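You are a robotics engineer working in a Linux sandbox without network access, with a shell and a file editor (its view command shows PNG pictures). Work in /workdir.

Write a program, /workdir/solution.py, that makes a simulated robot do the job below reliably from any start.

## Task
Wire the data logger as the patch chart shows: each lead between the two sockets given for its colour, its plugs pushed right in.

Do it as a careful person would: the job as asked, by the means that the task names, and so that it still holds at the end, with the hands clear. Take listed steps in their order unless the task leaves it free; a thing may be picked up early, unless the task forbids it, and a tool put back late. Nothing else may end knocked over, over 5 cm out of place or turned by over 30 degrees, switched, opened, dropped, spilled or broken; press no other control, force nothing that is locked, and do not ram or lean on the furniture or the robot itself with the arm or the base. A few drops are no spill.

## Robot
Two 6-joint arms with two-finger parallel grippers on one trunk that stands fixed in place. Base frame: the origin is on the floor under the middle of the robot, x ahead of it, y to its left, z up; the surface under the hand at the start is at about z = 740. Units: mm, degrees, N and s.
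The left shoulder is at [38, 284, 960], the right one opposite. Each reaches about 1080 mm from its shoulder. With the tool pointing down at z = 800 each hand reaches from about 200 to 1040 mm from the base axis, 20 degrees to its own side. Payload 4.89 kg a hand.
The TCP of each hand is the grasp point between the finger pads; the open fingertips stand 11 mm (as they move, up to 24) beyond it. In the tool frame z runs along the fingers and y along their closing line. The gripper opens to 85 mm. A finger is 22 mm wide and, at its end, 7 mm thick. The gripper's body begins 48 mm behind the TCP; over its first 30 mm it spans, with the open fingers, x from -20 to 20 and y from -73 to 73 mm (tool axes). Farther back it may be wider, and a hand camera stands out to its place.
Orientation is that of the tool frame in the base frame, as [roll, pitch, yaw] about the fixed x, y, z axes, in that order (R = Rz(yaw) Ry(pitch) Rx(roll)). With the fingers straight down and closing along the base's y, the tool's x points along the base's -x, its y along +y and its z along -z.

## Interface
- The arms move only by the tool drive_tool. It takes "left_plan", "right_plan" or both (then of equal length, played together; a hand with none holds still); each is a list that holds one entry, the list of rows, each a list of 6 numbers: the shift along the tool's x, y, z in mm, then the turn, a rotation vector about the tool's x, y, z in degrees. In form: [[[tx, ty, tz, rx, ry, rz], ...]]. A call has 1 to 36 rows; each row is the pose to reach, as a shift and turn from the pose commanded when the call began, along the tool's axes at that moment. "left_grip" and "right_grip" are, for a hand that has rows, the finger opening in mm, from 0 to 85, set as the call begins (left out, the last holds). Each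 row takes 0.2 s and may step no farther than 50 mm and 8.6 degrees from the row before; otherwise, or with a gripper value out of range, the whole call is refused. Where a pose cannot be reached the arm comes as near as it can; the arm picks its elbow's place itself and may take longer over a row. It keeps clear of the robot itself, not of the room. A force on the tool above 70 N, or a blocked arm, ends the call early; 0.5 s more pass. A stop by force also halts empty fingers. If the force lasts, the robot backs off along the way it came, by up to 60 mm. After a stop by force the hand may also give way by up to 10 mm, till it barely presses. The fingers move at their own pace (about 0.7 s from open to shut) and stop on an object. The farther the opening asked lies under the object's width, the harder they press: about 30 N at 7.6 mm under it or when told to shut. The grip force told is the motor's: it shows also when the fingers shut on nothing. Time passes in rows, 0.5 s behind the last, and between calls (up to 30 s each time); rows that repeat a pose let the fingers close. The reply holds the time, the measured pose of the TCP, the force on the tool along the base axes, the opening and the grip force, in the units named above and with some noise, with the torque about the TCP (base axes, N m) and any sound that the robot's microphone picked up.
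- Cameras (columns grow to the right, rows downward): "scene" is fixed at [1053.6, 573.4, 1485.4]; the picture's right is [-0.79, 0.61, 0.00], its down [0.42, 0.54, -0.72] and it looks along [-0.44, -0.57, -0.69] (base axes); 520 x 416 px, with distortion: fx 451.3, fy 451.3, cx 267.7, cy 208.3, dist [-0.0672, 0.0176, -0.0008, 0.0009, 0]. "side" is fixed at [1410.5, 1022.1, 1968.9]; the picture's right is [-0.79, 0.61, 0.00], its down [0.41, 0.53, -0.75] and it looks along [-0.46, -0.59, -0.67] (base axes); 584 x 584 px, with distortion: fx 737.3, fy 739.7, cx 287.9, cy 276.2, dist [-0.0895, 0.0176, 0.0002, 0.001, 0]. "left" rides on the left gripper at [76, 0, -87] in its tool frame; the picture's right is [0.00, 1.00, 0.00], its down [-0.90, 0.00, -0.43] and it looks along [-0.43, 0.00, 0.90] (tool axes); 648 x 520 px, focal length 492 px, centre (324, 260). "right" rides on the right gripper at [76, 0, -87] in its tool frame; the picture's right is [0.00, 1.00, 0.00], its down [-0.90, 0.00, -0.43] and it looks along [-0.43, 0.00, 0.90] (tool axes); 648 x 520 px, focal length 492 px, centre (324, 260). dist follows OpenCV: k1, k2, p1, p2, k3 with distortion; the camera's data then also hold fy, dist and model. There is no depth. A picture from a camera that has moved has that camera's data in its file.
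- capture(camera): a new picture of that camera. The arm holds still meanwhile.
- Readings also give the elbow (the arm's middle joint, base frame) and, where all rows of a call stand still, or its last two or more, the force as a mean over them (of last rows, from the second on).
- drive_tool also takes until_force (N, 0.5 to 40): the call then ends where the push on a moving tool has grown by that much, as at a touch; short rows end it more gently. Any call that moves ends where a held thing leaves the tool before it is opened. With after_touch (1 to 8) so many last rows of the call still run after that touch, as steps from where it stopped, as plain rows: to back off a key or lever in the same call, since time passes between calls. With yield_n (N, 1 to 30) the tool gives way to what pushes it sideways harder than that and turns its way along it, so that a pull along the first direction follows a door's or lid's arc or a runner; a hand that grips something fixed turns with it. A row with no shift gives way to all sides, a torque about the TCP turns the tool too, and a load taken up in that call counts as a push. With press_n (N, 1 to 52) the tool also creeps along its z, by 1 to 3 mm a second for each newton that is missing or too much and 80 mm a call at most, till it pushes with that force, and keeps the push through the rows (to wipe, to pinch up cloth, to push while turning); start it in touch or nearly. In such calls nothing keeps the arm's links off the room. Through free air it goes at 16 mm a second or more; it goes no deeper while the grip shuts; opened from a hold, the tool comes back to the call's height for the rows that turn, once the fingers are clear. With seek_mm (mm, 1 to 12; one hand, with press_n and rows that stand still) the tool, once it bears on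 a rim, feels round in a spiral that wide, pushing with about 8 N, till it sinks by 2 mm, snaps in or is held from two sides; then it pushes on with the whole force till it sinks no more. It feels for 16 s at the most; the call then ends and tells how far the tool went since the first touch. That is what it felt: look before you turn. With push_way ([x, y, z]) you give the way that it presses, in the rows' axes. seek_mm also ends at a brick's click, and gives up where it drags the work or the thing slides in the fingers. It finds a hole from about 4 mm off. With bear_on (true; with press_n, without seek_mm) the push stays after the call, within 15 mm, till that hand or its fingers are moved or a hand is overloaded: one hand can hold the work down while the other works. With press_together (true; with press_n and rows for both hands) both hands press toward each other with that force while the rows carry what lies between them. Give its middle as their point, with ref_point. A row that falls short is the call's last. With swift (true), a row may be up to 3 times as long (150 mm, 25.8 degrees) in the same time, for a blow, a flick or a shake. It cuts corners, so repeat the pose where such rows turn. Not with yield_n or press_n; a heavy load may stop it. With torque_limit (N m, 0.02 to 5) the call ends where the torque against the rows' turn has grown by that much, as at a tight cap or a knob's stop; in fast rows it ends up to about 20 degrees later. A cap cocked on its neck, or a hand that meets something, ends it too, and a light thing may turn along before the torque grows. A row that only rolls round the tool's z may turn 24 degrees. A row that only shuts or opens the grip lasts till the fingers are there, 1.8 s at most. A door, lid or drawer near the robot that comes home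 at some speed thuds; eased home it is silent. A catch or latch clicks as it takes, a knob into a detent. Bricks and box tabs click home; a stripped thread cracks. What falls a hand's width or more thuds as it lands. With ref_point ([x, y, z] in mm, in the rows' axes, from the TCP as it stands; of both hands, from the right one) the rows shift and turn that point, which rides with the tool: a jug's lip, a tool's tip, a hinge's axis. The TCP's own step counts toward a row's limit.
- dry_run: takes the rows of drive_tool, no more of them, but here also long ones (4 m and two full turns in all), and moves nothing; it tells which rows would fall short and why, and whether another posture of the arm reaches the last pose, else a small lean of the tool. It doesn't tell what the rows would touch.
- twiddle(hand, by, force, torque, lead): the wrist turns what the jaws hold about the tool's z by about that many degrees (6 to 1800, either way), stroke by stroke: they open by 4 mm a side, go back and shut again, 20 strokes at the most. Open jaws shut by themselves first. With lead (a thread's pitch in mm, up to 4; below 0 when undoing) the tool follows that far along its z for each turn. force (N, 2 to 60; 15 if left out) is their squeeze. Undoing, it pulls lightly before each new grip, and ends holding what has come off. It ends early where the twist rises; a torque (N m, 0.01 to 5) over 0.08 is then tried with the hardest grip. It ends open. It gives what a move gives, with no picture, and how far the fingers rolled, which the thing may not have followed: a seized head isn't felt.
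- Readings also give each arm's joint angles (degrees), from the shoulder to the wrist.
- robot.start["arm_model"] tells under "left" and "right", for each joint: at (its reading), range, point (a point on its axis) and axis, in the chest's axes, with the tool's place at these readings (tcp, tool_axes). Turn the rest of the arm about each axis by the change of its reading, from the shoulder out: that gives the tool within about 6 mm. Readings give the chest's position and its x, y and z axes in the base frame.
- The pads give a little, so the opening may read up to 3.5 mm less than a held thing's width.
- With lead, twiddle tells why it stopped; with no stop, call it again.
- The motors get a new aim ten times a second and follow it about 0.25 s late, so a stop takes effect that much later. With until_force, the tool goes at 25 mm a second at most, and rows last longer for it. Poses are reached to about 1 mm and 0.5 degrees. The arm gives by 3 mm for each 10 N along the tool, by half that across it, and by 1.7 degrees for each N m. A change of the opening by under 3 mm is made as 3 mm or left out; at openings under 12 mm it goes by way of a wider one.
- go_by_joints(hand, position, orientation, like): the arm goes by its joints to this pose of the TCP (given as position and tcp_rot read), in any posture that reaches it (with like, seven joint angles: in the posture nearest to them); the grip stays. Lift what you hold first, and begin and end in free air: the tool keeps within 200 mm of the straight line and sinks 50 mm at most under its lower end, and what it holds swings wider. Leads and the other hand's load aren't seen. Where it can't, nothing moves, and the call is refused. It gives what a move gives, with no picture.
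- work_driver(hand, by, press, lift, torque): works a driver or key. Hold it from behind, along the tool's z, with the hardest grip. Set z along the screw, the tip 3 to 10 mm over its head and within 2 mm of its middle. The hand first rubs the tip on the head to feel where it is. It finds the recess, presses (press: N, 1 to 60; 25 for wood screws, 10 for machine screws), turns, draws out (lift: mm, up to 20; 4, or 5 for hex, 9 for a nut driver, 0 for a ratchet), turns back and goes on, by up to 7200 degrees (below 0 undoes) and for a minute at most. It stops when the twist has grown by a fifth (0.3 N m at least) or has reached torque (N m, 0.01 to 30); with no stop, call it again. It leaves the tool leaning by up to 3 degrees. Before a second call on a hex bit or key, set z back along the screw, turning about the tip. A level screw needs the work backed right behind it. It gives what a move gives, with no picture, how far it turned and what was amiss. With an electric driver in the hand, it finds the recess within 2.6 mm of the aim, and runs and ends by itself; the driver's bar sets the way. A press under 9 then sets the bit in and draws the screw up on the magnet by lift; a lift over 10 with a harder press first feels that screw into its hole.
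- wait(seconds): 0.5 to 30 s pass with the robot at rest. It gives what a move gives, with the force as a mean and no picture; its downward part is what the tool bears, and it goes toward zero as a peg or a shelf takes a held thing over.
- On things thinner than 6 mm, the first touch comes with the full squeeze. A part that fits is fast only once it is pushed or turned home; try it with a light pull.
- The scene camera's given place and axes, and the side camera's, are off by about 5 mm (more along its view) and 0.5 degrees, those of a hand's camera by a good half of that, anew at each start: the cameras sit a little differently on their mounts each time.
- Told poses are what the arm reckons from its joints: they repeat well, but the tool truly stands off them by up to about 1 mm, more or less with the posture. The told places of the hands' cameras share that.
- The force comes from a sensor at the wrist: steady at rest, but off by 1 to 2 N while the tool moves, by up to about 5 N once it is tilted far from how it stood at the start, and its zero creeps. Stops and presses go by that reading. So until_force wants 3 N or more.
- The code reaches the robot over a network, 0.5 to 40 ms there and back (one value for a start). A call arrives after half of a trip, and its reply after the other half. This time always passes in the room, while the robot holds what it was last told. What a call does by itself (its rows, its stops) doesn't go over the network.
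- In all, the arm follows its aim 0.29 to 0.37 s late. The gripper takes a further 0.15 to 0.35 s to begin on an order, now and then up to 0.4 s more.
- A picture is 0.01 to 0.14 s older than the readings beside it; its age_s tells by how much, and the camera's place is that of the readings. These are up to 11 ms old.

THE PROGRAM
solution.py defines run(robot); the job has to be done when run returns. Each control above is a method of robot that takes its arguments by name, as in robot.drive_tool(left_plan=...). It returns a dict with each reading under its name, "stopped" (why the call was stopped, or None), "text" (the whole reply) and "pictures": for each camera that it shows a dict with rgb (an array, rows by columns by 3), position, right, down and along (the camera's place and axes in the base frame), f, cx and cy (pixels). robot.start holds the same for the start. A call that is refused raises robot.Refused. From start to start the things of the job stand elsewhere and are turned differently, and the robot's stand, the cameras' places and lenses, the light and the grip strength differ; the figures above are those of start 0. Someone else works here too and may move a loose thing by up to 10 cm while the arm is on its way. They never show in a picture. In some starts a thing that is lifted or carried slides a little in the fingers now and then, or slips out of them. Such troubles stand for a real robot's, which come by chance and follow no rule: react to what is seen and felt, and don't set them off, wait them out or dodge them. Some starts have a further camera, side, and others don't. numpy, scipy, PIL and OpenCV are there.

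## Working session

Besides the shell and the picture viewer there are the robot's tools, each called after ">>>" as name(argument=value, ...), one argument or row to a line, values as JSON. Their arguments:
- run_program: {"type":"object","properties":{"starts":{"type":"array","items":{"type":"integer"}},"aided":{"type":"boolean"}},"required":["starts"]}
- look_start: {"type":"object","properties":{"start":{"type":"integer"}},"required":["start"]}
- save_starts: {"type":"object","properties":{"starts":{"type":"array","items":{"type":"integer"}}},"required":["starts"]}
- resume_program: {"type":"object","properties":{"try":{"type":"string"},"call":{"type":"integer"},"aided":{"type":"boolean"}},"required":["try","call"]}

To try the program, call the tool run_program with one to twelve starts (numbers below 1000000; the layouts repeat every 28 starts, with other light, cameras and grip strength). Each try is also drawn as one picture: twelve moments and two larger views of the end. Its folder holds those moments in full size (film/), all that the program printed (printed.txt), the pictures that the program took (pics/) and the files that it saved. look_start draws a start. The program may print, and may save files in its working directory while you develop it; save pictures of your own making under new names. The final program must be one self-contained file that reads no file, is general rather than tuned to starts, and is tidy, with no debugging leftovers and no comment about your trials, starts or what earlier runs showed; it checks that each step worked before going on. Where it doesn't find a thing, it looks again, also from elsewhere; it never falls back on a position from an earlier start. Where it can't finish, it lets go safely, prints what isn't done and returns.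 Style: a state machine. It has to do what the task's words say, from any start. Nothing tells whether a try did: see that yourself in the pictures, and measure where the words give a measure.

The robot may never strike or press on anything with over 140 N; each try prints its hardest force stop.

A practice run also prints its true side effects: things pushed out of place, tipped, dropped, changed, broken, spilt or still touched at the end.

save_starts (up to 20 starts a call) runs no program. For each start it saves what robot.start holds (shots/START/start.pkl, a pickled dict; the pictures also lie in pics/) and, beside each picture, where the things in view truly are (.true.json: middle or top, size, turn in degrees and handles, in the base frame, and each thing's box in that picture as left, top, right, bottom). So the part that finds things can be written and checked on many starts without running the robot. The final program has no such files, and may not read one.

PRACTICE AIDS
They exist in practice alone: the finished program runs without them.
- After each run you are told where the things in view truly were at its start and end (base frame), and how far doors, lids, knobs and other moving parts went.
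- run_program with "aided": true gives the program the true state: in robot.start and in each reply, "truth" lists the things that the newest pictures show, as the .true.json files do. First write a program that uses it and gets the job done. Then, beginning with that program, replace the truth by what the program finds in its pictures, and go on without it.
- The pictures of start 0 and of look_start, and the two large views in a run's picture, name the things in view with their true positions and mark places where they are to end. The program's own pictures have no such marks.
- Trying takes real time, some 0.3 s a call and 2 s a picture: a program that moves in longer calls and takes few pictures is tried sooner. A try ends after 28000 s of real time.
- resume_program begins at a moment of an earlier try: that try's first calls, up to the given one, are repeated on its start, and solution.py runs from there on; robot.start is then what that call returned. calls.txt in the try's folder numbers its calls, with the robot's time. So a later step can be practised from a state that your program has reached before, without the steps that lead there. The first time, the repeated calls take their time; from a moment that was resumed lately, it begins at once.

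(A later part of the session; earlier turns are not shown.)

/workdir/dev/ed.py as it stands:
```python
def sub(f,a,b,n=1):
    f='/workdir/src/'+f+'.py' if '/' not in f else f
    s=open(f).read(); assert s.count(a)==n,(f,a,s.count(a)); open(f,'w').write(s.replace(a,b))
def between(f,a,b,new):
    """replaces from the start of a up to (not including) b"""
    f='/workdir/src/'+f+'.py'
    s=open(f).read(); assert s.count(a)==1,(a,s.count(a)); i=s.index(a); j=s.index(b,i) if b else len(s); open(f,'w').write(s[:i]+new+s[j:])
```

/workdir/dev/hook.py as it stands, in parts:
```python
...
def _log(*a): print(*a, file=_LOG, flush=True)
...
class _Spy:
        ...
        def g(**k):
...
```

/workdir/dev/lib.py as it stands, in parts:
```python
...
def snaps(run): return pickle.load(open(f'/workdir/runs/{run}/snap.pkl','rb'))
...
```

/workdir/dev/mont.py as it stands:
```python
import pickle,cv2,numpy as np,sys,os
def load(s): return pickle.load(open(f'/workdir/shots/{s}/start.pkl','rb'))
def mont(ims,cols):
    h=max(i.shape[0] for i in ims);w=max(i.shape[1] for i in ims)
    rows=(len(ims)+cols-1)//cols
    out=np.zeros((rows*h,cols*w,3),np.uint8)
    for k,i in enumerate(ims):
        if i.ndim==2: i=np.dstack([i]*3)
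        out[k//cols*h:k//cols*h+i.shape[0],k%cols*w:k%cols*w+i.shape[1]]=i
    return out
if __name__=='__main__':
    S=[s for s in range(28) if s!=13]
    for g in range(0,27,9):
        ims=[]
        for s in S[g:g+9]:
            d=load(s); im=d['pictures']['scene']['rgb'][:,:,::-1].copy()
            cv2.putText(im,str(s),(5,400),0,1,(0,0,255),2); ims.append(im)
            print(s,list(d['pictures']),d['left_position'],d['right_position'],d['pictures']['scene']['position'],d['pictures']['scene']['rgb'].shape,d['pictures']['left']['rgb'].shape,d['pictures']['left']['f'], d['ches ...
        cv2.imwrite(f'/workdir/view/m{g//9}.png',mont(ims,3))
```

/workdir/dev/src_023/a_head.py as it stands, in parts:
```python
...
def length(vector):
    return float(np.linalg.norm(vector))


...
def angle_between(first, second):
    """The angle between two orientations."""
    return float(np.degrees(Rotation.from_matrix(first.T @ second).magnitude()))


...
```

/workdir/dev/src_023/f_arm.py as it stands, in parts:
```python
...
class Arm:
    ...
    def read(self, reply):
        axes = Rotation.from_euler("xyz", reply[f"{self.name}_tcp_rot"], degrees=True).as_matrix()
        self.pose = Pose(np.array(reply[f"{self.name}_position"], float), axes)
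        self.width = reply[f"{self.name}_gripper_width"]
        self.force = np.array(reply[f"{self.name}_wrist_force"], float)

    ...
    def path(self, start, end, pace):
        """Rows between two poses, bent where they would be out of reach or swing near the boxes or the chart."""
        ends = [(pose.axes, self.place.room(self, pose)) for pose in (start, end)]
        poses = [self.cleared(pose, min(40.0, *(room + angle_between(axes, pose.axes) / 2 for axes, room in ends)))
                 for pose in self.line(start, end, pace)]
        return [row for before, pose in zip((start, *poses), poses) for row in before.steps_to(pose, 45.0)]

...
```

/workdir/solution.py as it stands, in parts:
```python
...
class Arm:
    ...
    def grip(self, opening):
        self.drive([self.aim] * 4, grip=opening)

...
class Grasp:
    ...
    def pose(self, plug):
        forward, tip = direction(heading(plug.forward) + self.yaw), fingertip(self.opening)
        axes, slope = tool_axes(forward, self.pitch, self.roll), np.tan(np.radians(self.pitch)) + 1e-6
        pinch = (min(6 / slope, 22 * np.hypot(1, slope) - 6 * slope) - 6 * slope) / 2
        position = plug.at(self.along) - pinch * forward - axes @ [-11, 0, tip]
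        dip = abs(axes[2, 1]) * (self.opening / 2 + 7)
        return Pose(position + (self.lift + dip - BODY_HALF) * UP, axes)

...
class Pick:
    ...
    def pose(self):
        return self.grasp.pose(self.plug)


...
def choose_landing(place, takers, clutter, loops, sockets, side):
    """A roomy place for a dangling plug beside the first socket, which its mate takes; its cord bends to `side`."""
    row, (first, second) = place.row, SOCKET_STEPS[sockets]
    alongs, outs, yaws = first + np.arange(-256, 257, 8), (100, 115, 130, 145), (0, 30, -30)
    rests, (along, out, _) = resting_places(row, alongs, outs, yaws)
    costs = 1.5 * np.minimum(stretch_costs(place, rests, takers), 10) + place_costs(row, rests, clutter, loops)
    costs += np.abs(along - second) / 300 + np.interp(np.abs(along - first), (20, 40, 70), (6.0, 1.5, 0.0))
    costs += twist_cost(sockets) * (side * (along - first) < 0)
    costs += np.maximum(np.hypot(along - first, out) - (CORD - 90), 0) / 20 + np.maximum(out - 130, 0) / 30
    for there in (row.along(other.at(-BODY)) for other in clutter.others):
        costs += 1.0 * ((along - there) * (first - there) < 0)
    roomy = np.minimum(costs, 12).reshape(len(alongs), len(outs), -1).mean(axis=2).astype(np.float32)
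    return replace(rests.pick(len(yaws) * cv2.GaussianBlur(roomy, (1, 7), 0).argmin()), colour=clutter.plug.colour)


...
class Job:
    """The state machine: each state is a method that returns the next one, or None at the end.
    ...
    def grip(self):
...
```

>>> run_program(
  starts=[216,244,200,203,209,201,213,217,219,220,237,228],
)

```text
start 216: the program ran to its end; ended at 1407 s after 690 calls; force stops 0; side effects: none; picture: runs/025_start216/film.png
truly, at the start (base frame, mm): green lead middle [935.0, 105.0, 741.0]; green plug middle [966.0, -12.0, 747.0], turned -178.0 degrees; green plug middle [914.0, -14.0, 747.0], turned -177.0 degrees; yellow lead middle [927.0, -14.0, 743.0]; yellow plug middle [952.0, -132.0, 747.0], turned 180.0 degrees; yellow plug middle [900.0, -132.0, 747.0], turned 180.0 degrees; blue lead middle [779.0, 41.0, 743.0]; blue plug middle [819.0, -72.0, 747.0], turned -170.0 degrees; blue plug middle [768.0, -81.0, 747.0], turned -175.0 degrees; red lead middle [702.0, -2.0, 743.0]; red plug middle [731.0, -119.0, 747.0], turned -172.0 degrees; red plug middle [678.0, -121.0, 747.0], turned 179.0 degrees; purple lead middle [598.0, 24.0, 743.0]; purple plug middle [619.0, -95.0, 747.0], turned 178.0 degrees; purple plug middle [567.0, -93.0, 747.0], turned 178.0 degrees; orange lead middle [462.0, -6.0, 743.0]
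truly, at the end (base frame, mm): green lead middle [824.0, -86.0, 763.0]; green plug middle [944.0, -183.0, 772.0], turned -180.0 degrees; green plug middle [700.0, -183.0, 772.0], turned 180.0 degrees; yellow lead middle [905.0, -109.0, 779.0]; yellow plug middle [826.0, -183.0, 772.0], turned -180.0 degrees; yellow plug middle [986.0, -183.0, 772.0], turned -180.0 degrees; blue lead middle [822.0, -72.0, 756.0]; blue plug middle [902.0, -183.0, 772.0], turned -180.0 degrees; blue plug middle [742.0, -183.0, 772.0], turned 180.0 degrees; red lead middle [910.0, -107.0, 765.0]; red plug middle [1028.0, -182.0, 772.0], turned -179.0 degrees; red plug middle [784.0, -183.0, 772.0], turned 180.0 degrees; purple lead middle [537.0, -67.0, 755.0]; purple plug middle [574.0, -183.0, 772.0], turned -180.0 degrees; purple plug middle [497.0, -183.0, 772.0], turned -180.0 degrees; orange lead middle [556.0, -77.0, 759.0]
leant 0 refused 0 seated 14 picks 23 sim 1407.2 real 1756

start 244: the program ran to its end; ended at 1459 s after 679 calls; force stops 0; side effects: none; picture: runs/025_start244/film.png
truly, at the start (base frame, mm): green lead middle [935.0, 105.0, 741.0]; green plug middle [966.0, -12.0, 747.0], turned -178.0 degrees; green plug middle [914.0, -14.0, 747.0], turned -177.0 degrees; yellow lead middle [927.0, -14.0, 743.0]; yellow plug middle [952.0, -132.0, 747.0], turned 180.0 degrees; yellow plug middle [900.0, -132.0, 747.0], turned 180.0 degrees; blue lead middle [779.0, 40.0, 743.0]; blue plug middle [819.0, -72.0, 747.0], turned -170.0 degrees; blue plug middle [768.0, -82.0, 747.0], turned -175.0 degrees; red lead middle [702.0, -2.0, 743.0]; red plug middle [731.0, -120.0, 747.0], turned -172.0 degrees; red plug middle [678.0, -122.0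, 747.0], turned 179.0 degrees; purple lead middle [598.0, 24.0, 743.0]; purple plug middle [619.0, -95.0, 747.0], turned 178.0 degrees; purple plug middle [567.0, -93.0, 747.0], turned 178.0 degrees; orange lead middle [462.0, -6.0, 743.0]
truly, at the end (base frame, mm): green lead middle [801.0, -108.0, 764.0]; green plug middle [944.0, -183.0, 772.0], turned -179.0 degrees; green plug middle [700.0, -183.0, 772.0], turned 180.0 degrees; yellow lead middle [901.0, -97.0, 755.0]; yellow plug middle [826.0, -183.0, 772.0], turned 180.0 degrees; yellow plug middle [986.0, -183.0, 772.0], turned -180.0 degrees; blue lead middle [824.0, -72.0, 755.0]; blue plug middle [902.0, -183.0, 772.0], turned -180.0 degrees; blue plug middle [742.0, -183.0, 772.0], turned 180.0 degrees; red lead middle [910.0, -113.0, 766.0]; red plug middle [1028.0, -183.0, 772.0], turned 180.0 degrees; red plug middle [784.0, -183.0, 772.0], turned 179.0 degrees; purple lead middle [536.0, -67.0, 755.0]; purple plug middle [574.0, -183.0, 772.0], turned -180.0 degrees; purple plug middle [497.0, -183.0, 772.0], turned 180.0 degrees; orange lead middle [556.0, -77.0, 759.0]
leant 0 refused 0 seated 14 picks 22 sim 1458.7 real 1847

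start 200: the program ran to its end; ended at 1221 s after 582 calls; force stops 0; side effects: none; picture: runs/025_start200/film.png
truly, at the start (base frame, mm): green lead middle [1011.0, 27.0, 743.0]; green plug middle [1023.0, -94.0, 747.0], turned 173.0 degrees; green plug middle [971.0, -88.0, 747.0], turned 173.0 degrees; yellow lead middle [906.0, -2.0, 743.0]; yellow plug middle [926.0, -121.0, 747.0], turned 178.0 degrees; yellow plug middle [874.0, -119.0, 747.0], turned 177.0 degrees; blue lead middle [720.0, -3.0, 746.0]; blue plug middle [813.0, -54.0, 747.0], turned -145.0 degrees; blue plug middle [773.0, -130.0, 747.0], turned -155.0 degrees; red lead middle [711.0, -16.0, 744.0]; red plug middle [717.0, -144.0, 747.0], turned 178.0 degrees; red plug middle [671.0, -122.0, 747.0], turned 175.0 degrees; purple lead middle [592.0, 46.0, 743.0]; purple plug middle [630.0, -69.0, 747.0], turned -174.0 degrees; purple plug middle [578.0, -74.0, 747.0], turned -174.0 degrees; orange lead middle [518.0, 2.0, 743.0]
truly, at the end (base frame, mm): green lead middle [831.0, -87.0, 771.0]; green plug middle [700.0, -183.0, 772.0], turned -180.0 degrees; green plug middle [944.0, -183.0, 772.0], turned 180.0 degrees; yellow lead middle [906.0, -73.0, 754.0]; yellow plug middle [986.0, -183.0, 772.0], turned -180.0 degrees; yellow plug middle [826.0, -183.0, 772.0], turned 180.0 degrees; blue lead middle [825.0, -72.0, 754.0]; blue plug middle [902.0, -183.0, 772.0], turned -180.0 degrees; blue plug middle [742.0, -183.0, 772.0], turned 180.0 degrees; red lead middle [903.0, -105.0, 769.0]; red plug middle [784.0, -183.0, 772.0], turned 180.0 degrees; red plug middle [1028.0, -182.0, 772.0], turned -180.0 degrees; purple lead middle [522.0, -73.0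, 770.0]; purple plug middle [574.0, -183.0, 772.0], turned 180.0 degrees; purple plug middle [497.0, -183.0, 772.0], turned -180.0 degrees; orange lead middle [556.0, -78.0, 755.0]
leant 0 refused 0 seated 14 picks 19 sim 1220.8 real 1505

start 203: the program ran to its end; ended at 1316 s after 644 calls; force stops 0; side effects: none; picture: runs/025_start203/film.png
truly, at the start (base frame, mm): green lead middle [976.0, 17.0, 743.0]; green plug middle [1025.0, -92.0, 747.0], turned -166.0 degrees; green plug middle [974.0, -105.0, 747.0], turned -167.0 degrees; yellow lead middle [921.0, 17.0, 745.0]; yellow plug middle [924.0, -105.0, 747.0], turned 171.0 degrees; yellow plug middle [876.0, -93.0, 747.0], turned 171.0 degrees; blue lead middle [862.0, 43.0, 744.0]; blue plug middle [810.0, -65.0, 747.0], turned 141.0 degrees; blue plug middle [768.0, -34.0, 747.0], turned 141.0 degrees; red lead middle [701.0, -15.0, 743.0]; red plug middle [739.0, -130.0, 747.0], turned -174.0 degrees; red plug middle [687.0, -135.0, 747.0], turned -174.0 degrees; purple lead middle [565.0, -3.0, 743.0]; purple plug middle [607.0, -116.0, 747.0], turned -172.0 degrees; purple plug middle [556.0, -124.0, 747.0], turned -172.0 degrees; orange lead middle [482.0, -9.0, 743.0]
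truly, at the end (base frame, mm): green lead middle [832.0, -100.0, 767.0]; green plug middle [700.0, -183.0, 772.0], turned -172.0 degrees; green plug middle [944.0, -183.0, 772.0], turned -180.0 degrees; yellow lead middle [907.0, -72.0, 756.0]; yellow plug middle [986.0, -183.0, 772.0], turned -180.0 degrees; yellow plug middle [826.0, -183.0, 772.0], turned 180.0 degrees; blue lead middle [825.0, -73.0, 753.0]; blue plug middle [902.0, -183.0, 772.0], turned -180.0 degrees; blue plug middle [742.0, -183.0, 772.0], turned 180.0 degrees; red lead middle [897.0, -93.0, 777.0]; red plug middle [784.0, -183.0, 772.0], turned 180.0 degrees; red plug middle [1028.0, -183.0, 772.0], turned -180.0 degrees; purple lead middle [534.0, -67.0, 754.0]; purple plug middle [574.0, -183.0, 772.0], turned -180.0 degrees; purple plug middle [497.0, -183.0, 772.0], turned 180.0 degrees; orange lead middle [553.0, -78.0, 757.0]
leant 0 refused 0 seated 14 picks 23 sim 1316.2 real 1640

start 209: the program ran to its end; ended at 1495 s after 696 calls; force stops 0; side effects: none; picture: runs/025_start209/film.png
truly, at the start (base frame, mm): green lead middle [964.0, 35.0, 743.0]; green plug middle [1039.0, -61.0, 747.0], turned -155.0 degrees; green plug middle [992.0, -83.0, 747.0], turned -155.0 degrees; yellow lead middle [818.0, 86.0, 743.0]; yellow plug middle [864.0, -24.0, 747.0], turned -170.0 degrees; yellow plug middle [813.0, -36.0, 747.0], turned -171.0 degrees; blue lead middle [819.0, -7.0, 743.0]; blue plug middle [861.0, -120.0, 747.0], turned -172.0 degrees; blue plug middle [809.0, -127.0, 747.0], turned -172.0 degrees; red lead middle [708.0, 40.0, 743.0]; red plug middle [745.0, -76.0, 747.0], turned -175.0 degrees; red plug middle [693.0, -81.0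, 747.0], turned -175.0 degrees; purple lead middle [549.0, 19.0, 743.0]; purple plug middle [613.0, -84.0, 747.0], turned -161.0 degrees; purple plug middle [564.0, -102.0, 747.0], turned -161.0 degrees; orange lead middle [478.0, -18.0, 743.0]
truly, at the end (base frame, mm): green lead middle [821.0, -87.0, 765.0]; green plug middle [700.0, -183.0, 772.0], turned 180.0 degrees; green plug middle [944.0, -183.0, 772.0], turned -180.0 degrees; yellow lead middle [906.0, -73.0, 755.0]; yellow plug middle [986.0, -183.0, 772.0], turned -180.0 degrees; yellow plug middle [826.0, -183.0, 772.0], turned 180.0 degrees; blue lead middle [816.0, -74.0, 755.0]; blue plug middle [902.0, -183.0, 772.0], turned -180.0 degrees; blue plug middle [742.0, -183.0, 772.0], turned 180.0 degrees; red lead middle [906.0, -114.0, 765.0]; red plug middle [1028.0, -183.0, 772.0], turned -180.0 degrees; red plug middle [784.0, -183.0, 772.0], turned 180.0 degrees; purple lead middle [536.0, -67.0, 754.0]; purple plug middle [574.0, -183.0, 772.0], turned -180.0 degrees; purple plug middle [497.0, -183.0, 772.0], turned 180.0 degrees; orange lead middle [554.0, -78.0, 761.0]
leant 0 refused 0 seated 14 picks 22 sim 1494.7 real 1838

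start 201: the simulator could not run this start; take another

start 213: the simulator could not run this start; take another

start 217: the program ran to its end; ended at 1192 s after 584 calls; force stops 0; side effects: none; picture: runs/025_start217/film.png
truly, at the start (base frame, mm): green lead middle [1021.0, 126.0, 743.0]; green plug middle [996.0, 8.0, 747.0], turned 156.0 degrees; green plug middle [949.0, 29.0, 747.0], turned 156.0 degrees; yellow lead middle [856.0, 161.0, 743.0]; yellow plug middle [895.0, 47.0, 747.0], turned -173.0 degrees; yellow plug middle [844.0, 41.0, 747.0], turned -173.0 degrees; blue lead middle [695.0, 99.0, 743.0]; blue plug middle [771.0, 3.0, 747.0], turned -152.0 degrees; blue plug middle [723.0, -18.0, 747.0], turned -156.0 degrees; red lead middle [633.0, 117.0, 744.0]; red plug middle [673.0, 2.0, 747.0], turned -172.0 degrees; red plug middle [621.0, -3.0, 747.0], turned -176.0 degrees; purple lead middle [521.0, 120.0, 743.0]; purple plug middle [564.0, 7.0, 747.0], turned -172.0 degrees; purple plug middle [513.0, -1.0, 747.0], turned -172.0 degrees; orange lead middle [439.0, 101.0, 743.0]
truly, at the end (base frame, mm): green lead middle [782.0, 12.0, 775.0]; green plug middle [894.0, -83.0, 772.0], turned -180.0 degrees; green plug middle [650.0, -83.0, 772.0], turned -180.0 degrees; yellow lead middle [855.0, 27.0, 753.0]; yellow plug middle [936.0, -83.0, 772.0], turned -180.0 degrees; yellow plug middle [776.0, -83.0, 772.0], turned 180.0 degrees; blue lead middle [773.0, 28.0, 755.0]; blue plug middle [852.0, -83.0, 772.0], turned -180.0 degrees; blue plug middle [692.0, -83.0, 772.0], turned 180.0 degrees; red lead middle [854.0, -2.0, 768.0]; red plug middle [734.0, -83.0, 772.0], turned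 180.0 degrees; red plug middle [978.0, -83.0, 772.0], turned -180.0 degrees; purple lead middle [486.0, 33.0, 755.0]; purple plug middle [524.0, -83.0, 772.0], turned -180.0 degrees; purple plug middle [447.0, -83.0, 772.0], turned 180.0 degrees; orange lead middle [505.0, 23.0, 760.0]
leant 0 refused 0 seated 14 picks 19 sim 1191.6 real 1525

start 219: the program ran to its end; ended at 1699 s after 776 calls; force stops 0; side effects: none; picture: runs/025_start219/film.png
truly, at the start (base frame, mm): green lead middle [958.0, 113.0, 743.0]; green plug middle [989.0, -4.0, 747.0], turned -178.0 degrees; green plug middle [937.0, -6.0, 747.0], turned -178.0 degrees; yellow lead middle [781.0, 225.0, 739.0]; yellow plug middle [816.0, 109.0, 747.0], turned -176.0 degrees; yellow plug middle [764.0, 105.0, 747.0], turned -176.0 degrees; blue lead middle [745.0, 112.0, 743.0]; blue plug middle [765.0, -7.0, 747.0], turned 177.0 degrees; blue plug middle [713.0, -5.0, 747.0], turned 177.0 degrees; red lead middle [656.0, 105.0, 743.0]; red plug middle [669.0, -16.0, 747.0], turned 174.0 degrees; red plug middle [617.0, -10.0, 747.0], turned 174.0 degrees; purple lead middle [500.0, 94.0, 743.0]; purple plug middle [558.0, -12.0, 747.0], turned -164.0 degrees; purple plug middle [508.0, -27.0, 747.0], turned -164.0 degrees; orange lead middle [410.0, 146.0, 743.0]
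truly, at the end (base frame, mm): green lead middle [781.0, 13.0, 774.0]; green plug middle [894.0, -83.0, 772.0], turned 180.0 degrees; green plug middle [650.0, -83.0, 772.0], turned 180.0 degrees; yellow lead middle [856.0, 7.0, 761.0]; yellow plug middle [936.0, -83.0, 772.0], turned -180.0 degrees; yellow plug middle [776.0, -83.0, 772.0], turned 0.0 degrees; blue lead middle [772.0, 28.0, 755.0]; blue plug middle [852.0, -83.0, 772.0], turned -180.0 degrees; blue plug middle [692.0, -83.0, 772.0], turned 180.0 degrees; red lead middle [853.0, -2.0, 767.0]; red plug middle [734.0, -83.0, 772.0], turned 180.0 degrees; red plug middle [978.0, -83.0, 772.0], turned -180.0 degrees; purple lead middle [487.0, 33.0, 755.0]; purple plug middle [524.0, -83.0, 772.0], turned 180.0 degrees; purple plug middle [447.0, -83.0, 772.0], turned 180.0 degrees; orange lead middle [504.0, 23.0, 760.0]
leant 0 refused 0 seated 14 picks 21 sim 1699.5 real 2076

start 220: the program ran to its end; ended at 1276 s after 585 calls; force stops 0; side effects: none; picture: runs/025_start220/film.png
truly, at the start (base frame, mm): green lead middle [949.0, 172.0, 743.0]; green plug middle [968.0, 53.0, 747.0], turned 177.0 degrees; green plug middle [916.0, 56.0, 747.0], turned 177.0 degrees; yellow lead middle [872.0, 146.0, 743.0]; yellow plug middle [876.0, 19.0, 747.0], turned 174.0 degrees; yellow plug middle [827.0, 40.0, 747.0], turned 172.0 degrees; blue lead middle [799.0, 180.0, 743.0]; blue plug middle [771.0, 61.0, 747.0], turned 156.0 degrees; blue plug middle [725.0, 86.0, 747.0], turned 151.0 degrees; red lead middle [665.0, 183.0, 743.0]; red plug middle [664.0, 62.0, 747.0], turned 167.0 degrees; red plug middle [614.0, 74.0, 747.0], turned 167.0 degrees; purple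 lead middle [529.0, 151.0, 743.0]; purple plug middle [557.0, 33.0, 747.0], turned -179.0 degrees; purple plug middle [505.0, 32.0, 747.0], turned -179.0 degrees; orange lead middle [430.0, 137.0, 743.0]
truly, at the end (base frame, mm): green lead middle [773.0, 64.0, 759.0]; green plug middle [894.0, -33.0, 772.0], turned -180.0 degrees; green plug middle [650.0, -33.0, 772.0], turned 180.0 degrees; yellow lead middle [856.0, 78.0, 755.0]; yellow plug middle [936.0, -33.0, 772.0], turned -180.0 degrees; yellow plug middle [776.0, -33.0, 772.0], turned 180.0 degrees; blue lead middle [772.0, 78.0, 754.0]; blue plug middle [852.0, -33.0, 772.0], turned -180.0 degrees; blue plug middle [692.0, -33.0, 772.0], turned 180.0 degrees; red lead middle [856.0, 53.0, 772.0]; red plug middle [734.0, -33.0, 772.0], turned 180.0 degrees; red plug middle [978.0, -33.0, 772.0], turned 180.0 degrees; purple lead middle [487.0, 83.0, 755.0]; purple plug middle [524.0, -33.0, 772.0], turned -180.0 degrees; purple plug middle [447.0, -33.0, 772.0], turned 180.0 degrees; orange lead middle [504.0, 73.0, 761.0]
leant 0 refused 0 seated 14 picks 19 sim 1276.1 real 1592

start 237: the program ran to its end; ended at 1604 s after 715 calls; force stops 0; side effects: none; picture: runs/025_start237/film.png
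truly, at the start (base frame, mm): green lead middle [964.0, 35.0, 743.0]; green plug middle [1039.0, -61.0, 747.0], turned -155.0 degrees; green plug middle [992.0, -83.0, 747.0], turned -155.0 degrees; yellow lead middle [818.0, 86.0, 743.0]; yellow plug middle [864.0, -24.0, 747.0], turned -170.0 degrees; yellow plug middle [813.0, -36.0, 747.0], turned -171.0 degrees; blue lead middle [819.0, -7.0, 743.0]; blue plug middle [861.0, -120.0, 747.0], turned -172.0 degrees; blue plug middle [809.0, -127.0, 747.0], turned -172.0 degrees; red lead middle [708.0, 40.0, 743.0]; red plug middle [745.0, -76.0, 747.0], turned -175.0 degrees; red plug middle [693.0, -81.0, 747.0], turned -175.0 degrees; purple lead middle [549.0, 19.0, 743.0]; purple plug middle [613.0, -84.0, 747.0], turned -161.0 degrees; purple plug middle [564.0, -102.0, 747.0], turned -161.0 degrees; orange lead middle [478.0, -18.0, 743.0]
truly, at the end (base frame, mm): green lead middle [826.0, -92.0, 771.0]; green plug middle [700.0, -183.0, 772.0], turned 180.0 degrees; green plug middle [944.0, -183.0, 772.0], turned 2.0 degrees; yellow lead middle [904.0, -72.0, 759.0]; yellow plug middle [986.0, -183.0, 772.0], turned 180.0 degrees; yellow plug middle [826.0, -183.0, 772.0], turned 180.0 degrees; blue lead middle [812.0, -73.0, 756.0]; blue plug middle [902.0, -183.0, 772.0], turned -180.0 degrees; blue plug middle [742.0, -183.0, 772.0], turned 180.0 degrees; red lead middle [911.0, -118.0, 765.0]; red plug middle [1028.0, -183.0, 772.0], turned -179.0 degrees; red plug middle [784.0, -183.0, 772.0], turned 180.0 degrees; purple lead middle [536.0, -67.0, 754.0]; purple plug middle [574.0, -183.0, 772.0], turned 180.0 degrees; purple plug middle [497.0, -183.0, 772.0], turned -180.0 degrees;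 orange lead middle [557.0, -77.0, 758.0]
leant 0 refused 0 seated 14 picks 23 sim 1603.9 real 1955

start 228: the program ran to its end; ended at 1211 s after 574 calls; force stops 0; side effects: none; picture: runs/025_start228/film.png
truly, at the start (base frame, mm): green lead middle [1011.0, 26.0, 743.0]; green plug middle [1023.0, -94.0, 747.0], turned 173.0 degrees; green plug middle [971.0, -88.0, 747.0], turned 173.0 degrees; yellow lead middle [906.0, -2.0, 743.0]; yellow plug middle [926.0, -121.0, 747.0], turned 177.0 degrees; yellow plug middle [874.0, -119.0, 747.0], turned 177.0 degrees; blue lead middle [720.0, -3.0, 746.0]; blue plug middle [813.0, -55.0, 747.0], turned -145.0 degrees; blue plug middle [773.0, -130.0, 747.0], turned -155.0 degrees; red lead middle [711.0, -16.0, 744.0]; red plug middle [717.0, -144.0, 747.0], turned 178.0 degrees; red plug middle [671.0, -122.0, 747.0], turned 175.0 degrees; purple lead middle [592.0, 46.0, 743.0]; purple plug middle [630.0, -69.0, 747.0], turned -174.0 degrees; purple plug middle [578.0, -74.0, 747.0], turned -174.0 degrees; orange lead middle [518.0, 1.0, 743.0]
truly, at the end (base frame, mm): green lead middle [824.0, -86.0, 760.0]; green plug middle [944.0, -183.0, 772.0], turned 180.0 degrees; green plug middle [700.0, -183.0, 772.0], turned 180.0 degrees; yellow lead middle [906.0, -73.0, 753.0]; yellow plug middle [986.0, -183.0, 772.0], turned -179.0 degrees; yellow plug middle [826.0, -183.0, 772.0], turned 180.0 degrees; blue lead middle [826.0, -73.0, 754.0]; blue plug middle [902.0, -183.0, 772.0], turned -180.0 degrees; blue plug middle [742.0, -183.0, 772.0], turned 180.0 degrees; red lead middle [906.0, -111.0, 770.0]; red plug middle [784.0, -183.0, 772.0], turned 180.0 degrees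; red plug middle [1028.0, -183.0, 772.0], turned -180.0 degrees; purple lead middle [510.0, -77.0, 759.0]; purple plug middle [574.0, -183.0, 772.0], turned 180.0 degrees; purple plug middle [497.0, -183.0, 772.0], turned -175.0 degrees; orange lead middle [556.0, -79.0, 754.0]
leant 0 refused 0 seated 14 picks 18 sim 1210.7 real 1495
```

View /workdir/runs/025_start219/film.png

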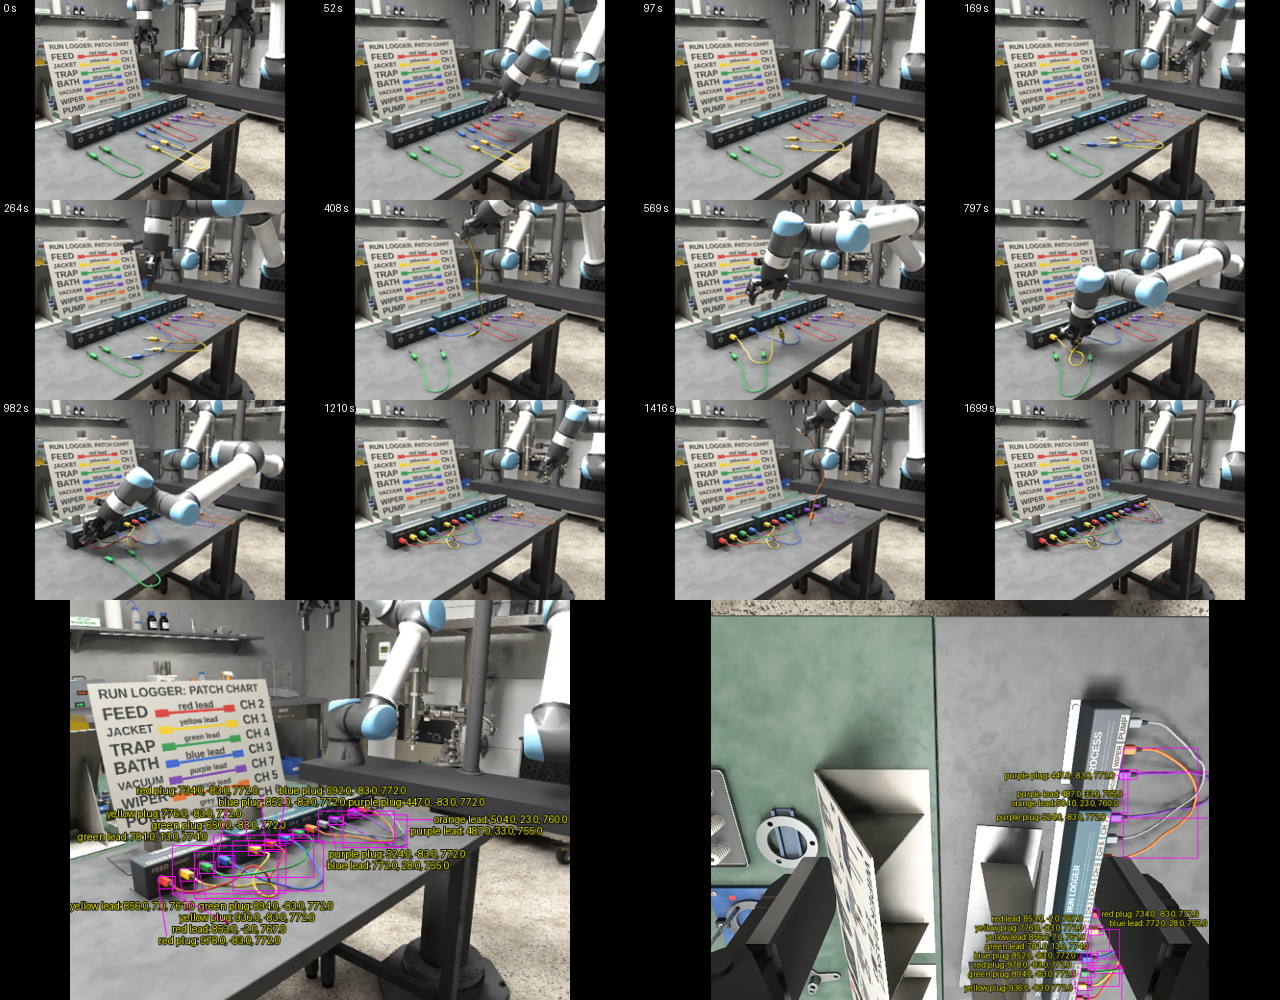

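```bash
cd /workdir && cp solution.py dev/solution_025.py && cp -r src dev/src_025; cut -c1-170 runs/025_start219/trace.txt; grep -h "left the tool\|pop" runs/025_*/log.txt | cut -c1-200; for d in runs/025_*; do echo $d $(grep -o "take\|with\|unpl\|rese\|sear\|let_" $d/trace.txt | sort | uniq -c); done
```

```text
find read surv bgrypoG 
#19 ~ yellow(214,188,5): stud rest 
#23 6 blue(265,78,-3): stud l(-21,30,0,0,1.3) appr grip 14.0 lift draw land blue(118,100,0) carr aim ente push chec -0.1 surv bygrpoG 
#70 ~ yellow(171,167,37): stud rest l(-90,8,0,0,0.2)>(116,187,35) appr grip 2.5 lift shif put_ 
#88 ~ yellow(163,171,-0): stud rest l(16,8,0,0,1.3)>(146,219,35) appr grip 6.5 lift shif put_ 
#107 3 blue(70,191,46): stud l(-21,30,0,0,1.3) appr grip 14.0 lift carr aim ente push chec -0.1 surv ygrpoG 
#138 ~ green(41,77,2): stud rest l(-21,30,15,0,1.3)>(43,167,15) appr grip 14.0 lift shif put_ 
#157 ~ green(64,151,-26): stud rest 
#161 1 yellow(148,208,37): stud l(-21,30,0,0,1.3) appr grip 14.0 lift draw land yellow(162,130,0) carr aim ente push chec 0.1 surv yrgpoG sear sear 
#231 4 yellow(163,134,-158): stud sear unpl draw land yellow(-214,100,0) carr aim ente push chec 0.0 surv ygrpoG 
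#288 ~ green(69,146,-36): stud rest l(-12,22,30,0,1.3)>(36,199,15) appr grip 14.0 lift shif put_ 
#307 4 yellow(14,72,-23): stud rest l(-12,30,15,14,5.0)>(94,71,15) appr grip 14.8 lift shif put_ 
#326 4 yellow(99,54,-15): stud l(-21,30,0,0,1.3) appr grip 14.0 lift carr aim ente push chec -0.2 surv rgpoG 
#360 ~ green(-5,92,-18): stud rest l(-21,30,30,14,1.3)>(0,139,35) appr grip 15.2 lift shif put_ 
#379 ~ green(87,158,-8): stud rest 
#383 5 red(310,67,-7): stud l(-21,30,0,0,1.3) appr grip 14.0 lift carr aim ente push chec 0.1 
#411 0 red(362,73,-7): stud l(-21,30,0,0,1.3) appr grip 14.0 lift carr aim ente push chec 0.0 surv gpoG 
#446 2 green(9,136,5): stud l(-21,30,15,0,1.3) appr grip 14.0 lift draw land green(236,145,0) carr aim ente push chec 0.3 surv gpoG 
#492 7 green(233,153,-57): stud l(-21,30,0,0,5.0) appr grip 14.0 lift carr aim ente push chec -0.2 surv poG 
#526 ~ orange(519,118,11): stud rest l(-21,30,0,0,1.3)>(542,183,15) appr grip 14.0 lift shif put_ 
#545 ~ orange(512,157,25): stud rest 
#549 11 purple(469,56,16): stud l(-21,30,0,0,1.3) appr grip 14.0 lift carr aim ente push chec -0.3 
#579 10 purple(419,70,17): stud l(-21,30,0,0,1.3) appr grip 14.0 lift carr aim ente push chec -0.2 surv oG 
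#607 12 orange(571,108,9): stud l(-21,30,0,0,1.3) appr grip 14.0 lift draw land orange(373,115,0) carr aim ente push chec 1.0 rese push chec -0.0 surv oG 
#663 8 orange(371,125,46): stud l(-21,30,0,0,1.3) appr grip 14.0 lift carr aim ente push chec -0.1 surv G 
#693 9 grey(657,19,-23): stud l(-21,30,0,0,1.3) appr grip 14.0 lift carr aim ente push chec 1.2 rese push chec -0.2 
#730 13 grey(708,41,-27): stud l(-21,30,0,0,1.3) appr grip 14.0 lift carr aim ente push chec 1.2 rese push chec -1.1 insp fini
   #251 t594.6 l rows17  [930.3, -17.0, 793.5] f [-0.8, 0.1, -1.0] w 14.0 42.9 heard: pop
runs/025_start200
runs/025_start203 1 sear
runs/025_start209 1 rese 2 sear
runs/025_start216 2 sear
runs/025_start217
runs/025_start219 3 rese 3 sear 1 unpl
runs/025_start220 1 sear
runs/025_start228
runs/025_start237 1 sear
runs/025_start244 2 sear 1 take
```

```bash
cd /workdir && grep -n "capture\|^\[" runs/025_start219/log.txt | awk -F'#' '/capture/{split($2,a," "); if(a[1]>195&&a[1]<245) printf "%s ", a[1]}'; cat dev/pic.py; python dev/pic.py 025_start219 204,210,214,233 1
```

```text
201 203 205 207 209 211 213 215 217 219 221 223 225 227 229 231 233 235 237 239 241 243 # python dev/pic.py RUN n1,n2 [scale] [crop x0,y0,x1,y1]: pictures of calls, with the held plug / plug drawn
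exec(open('/workdir/dev/lib.py').read())
run=sys.argv[1];S=snaps(run);k=float(sys.argv[3]) if len(sys.argv)>3 else 1
crop=[int(x) for x in sys.argv[4].split(',')] if len(sys.argv)>4 else None
ims=[]
for n in map(int,sys.argv[2].split(',')):
    s=next((s for s in S if s['n']>=n),S[-1]);v=runview(run,n,s);im=cv2.resize(bgr(v),None,fx=k,fy=k,interpolation=cv2.INTER_CUBIC)
    if s['state'] in('aim','grip') and s['held']: draw(im,Pose(*s['pose']).holding(Plug(*s['held'])),v,k=k)
    elif s['state']=='approach': draw(im,Plug(*s['pick']),v,k=k)
    elif s['plug']: draw(im,Plug(*s['plug']),v,k=k)
    if s['state']=='aim':
        row=Row(s['row_here'],s['row'][1])
        for p in v.project(row.sockets): cv2.drawMarker(im,tuple(np.round((p+.5)*k-.5).astype(int)),(0,255,0),0,8,1)
    if crop: im=im[int(crop[1]*k):int(crop[3]*k),int(crop[0]*k):int(crop[2]*k)].copy()
    ims.append(label(im,f"#{n} {s['state']} socket {s['socket']}"))
show(ims,min(len(ims),3 if len(ims)!=4 else 2))
```

View /workdir/view/a.png

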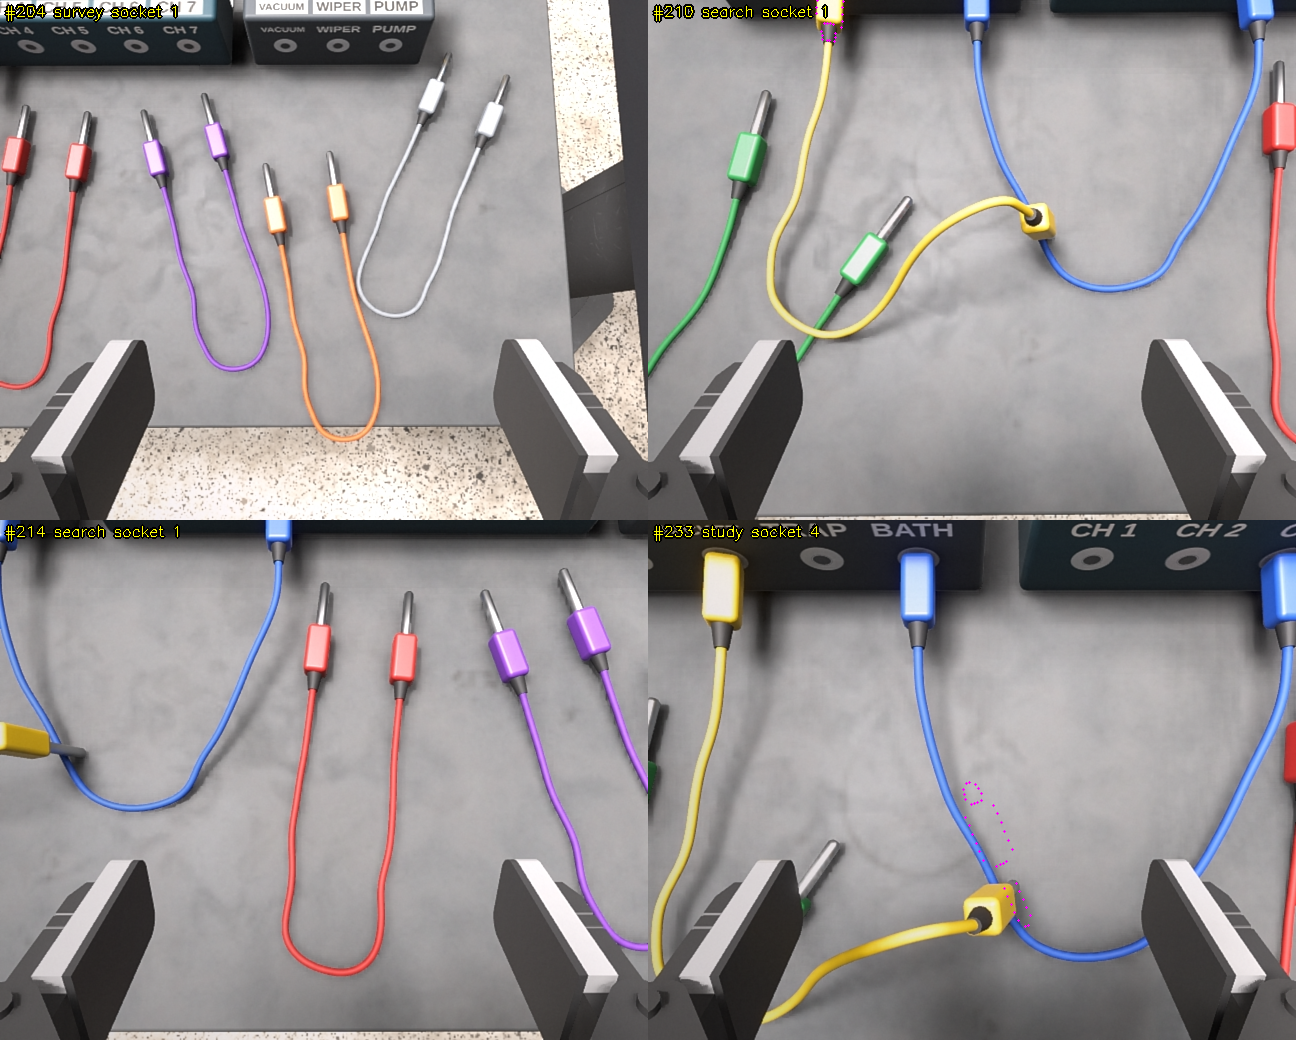

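```bash
cd /workdir && cat > dev/t_slip.py <<'E'
exec(open('/workdir/dev/lib.py').read())
for run in sorted(glob.glob('/workdir/runs/02[0235]_*')):
    r=os.path.basename(run)
    try: S=snaps(r)
    except Exception: continue
    out=[];g=None;ap=0
    for a,b in zip(S,S[1:]):
        if a['state']=='grip' and a['held']: g=a['held']
        if a['state']=='aim' and g and b['state']=='enter':
            d=a['held'][0]-g[0]; an=angle_between(a['held'][1],g[1])
            if length(d)>2.5 or an>6: out.append(f"#{a['n']} {length(d):.1f}mm {an:.0f}deg")
        if a['state']=='aim' and b['state']!='enter': out.append(f"#{a['n']} aimfail w{a['width']}")
        if a['state']=='approach' and b['state']!='grip': out.append(f"#{a['n']} approachfail")
        if a['state'] in('take_back',): out.append(f"#{a['n']} back w{a['width']}")
    if out: print(r,*out,sep=' | ')
E
python dev/t_slip.py
```

```text
020_start29 | #214 back w13.9
020_start34 | #470 3.3mm 2deg
020_start39 | #490 3.2mm 3deg
020_start41 | #315 2.5mm 3deg | #364 4.7mm 7deg
020_start48 | #121 3.2mm 3deg | #419 2.8mm 3deg
020_start54 | #548 2.6mm 2deg
020_start78 | #177 back w14.0
022_start44 | #428 3.3mm 6deg
022_start46 | #115 2.5mm 3deg
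022_start58 | #305 3.3mm 4deg
022_start60 | #278 3.9mm 2deg | #413 2.7mm 4deg
022_start63 | #378 back w14.0
022_start69 | #721 2.9mm 2deg
022_start76 | #447 3.2mm 5deg | #553 2.6mm 4deg
022_start97 | #258 3.9mm 1deg
023_start104 | #300 2.9mm 3deg | #608 3.8mm 5deg
023_start132 | #303 9.3mm 4deg | #983 back w13.9 | #1016 back w13.9
023_start153 | #515 3.3mm 3deg
023_start59 | #379 9.7mm 5deg | #388 back w14.1
023_start64 | #441 2.9mm 1deg
023_start88 | #125 3.4mm 3deg | #288 2.7mm 4deg
023_start91 | #199 3.5mm 4deg | #362 3.0mm 1deg
025_start200 | #269 2.6mm 1deg | #408 2.7mm 4deg
025_start203 | #183 3.0mm 4deg | #389 2.9mm 5deg
025_start217 | #561 2.6mm 2deg
025_start220 | #537 2.5mm 2deg
025_start228 | #267 2.6mm 1deg
025_start244 | #390 3.3mm 1deg | #423 back w13.9
```

```bash
cd /workdir && python - <<'E'
exec(open('dev/ed.py').read())
sub('g_plan',"    roomy = np.minimum(costs, 12).reshape(len(alongs), len(outs), -1).mean(axis=2).astype(np.float32)","    roomy = np.minimum(costs, costs.min() + 11).reshape(len(alongs), len(outs), -1).mean(axis=2).astype(np.float32)")
E
cat > dev/inject.py <<'E'


# ---- development: lets a carried plug fall now and then, to exercise the recovery
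import sys, random
_guarded = Job.guarded
_rng = random.Random(); _drops = []
def _dropping(self, *st, **k):
    caller = [f for f in (sys._getframe(i).f_code.co_name for i in (1, 2, 3)) if f in ("lift", "draw_out", "land", "shift", "carry")]
    if caller and self.arm.width > 2 and len(_drops) < 3 and _rng.random() < 0.022:
        _drops.append(caller[0]); _log("DROP in", caller[0], self.arm.pose.position); print("DROP", _G["n"], caller[0], self.arm.pose.position)
        self.arm.grip(40); self.arm.grip(0); self.arm.stopped = "left the tool"
        return False
    return _guarded(self, *st, **k)
Job.guarded = _dropping
E
cat src/*.py dev/hook.py dev/inject.py > solution.py; awk 'length>120' src/*.py; python dev/fake.py 2 30 | tail -2
```

```text
find read surv ybgrpoG sear sear sear
```

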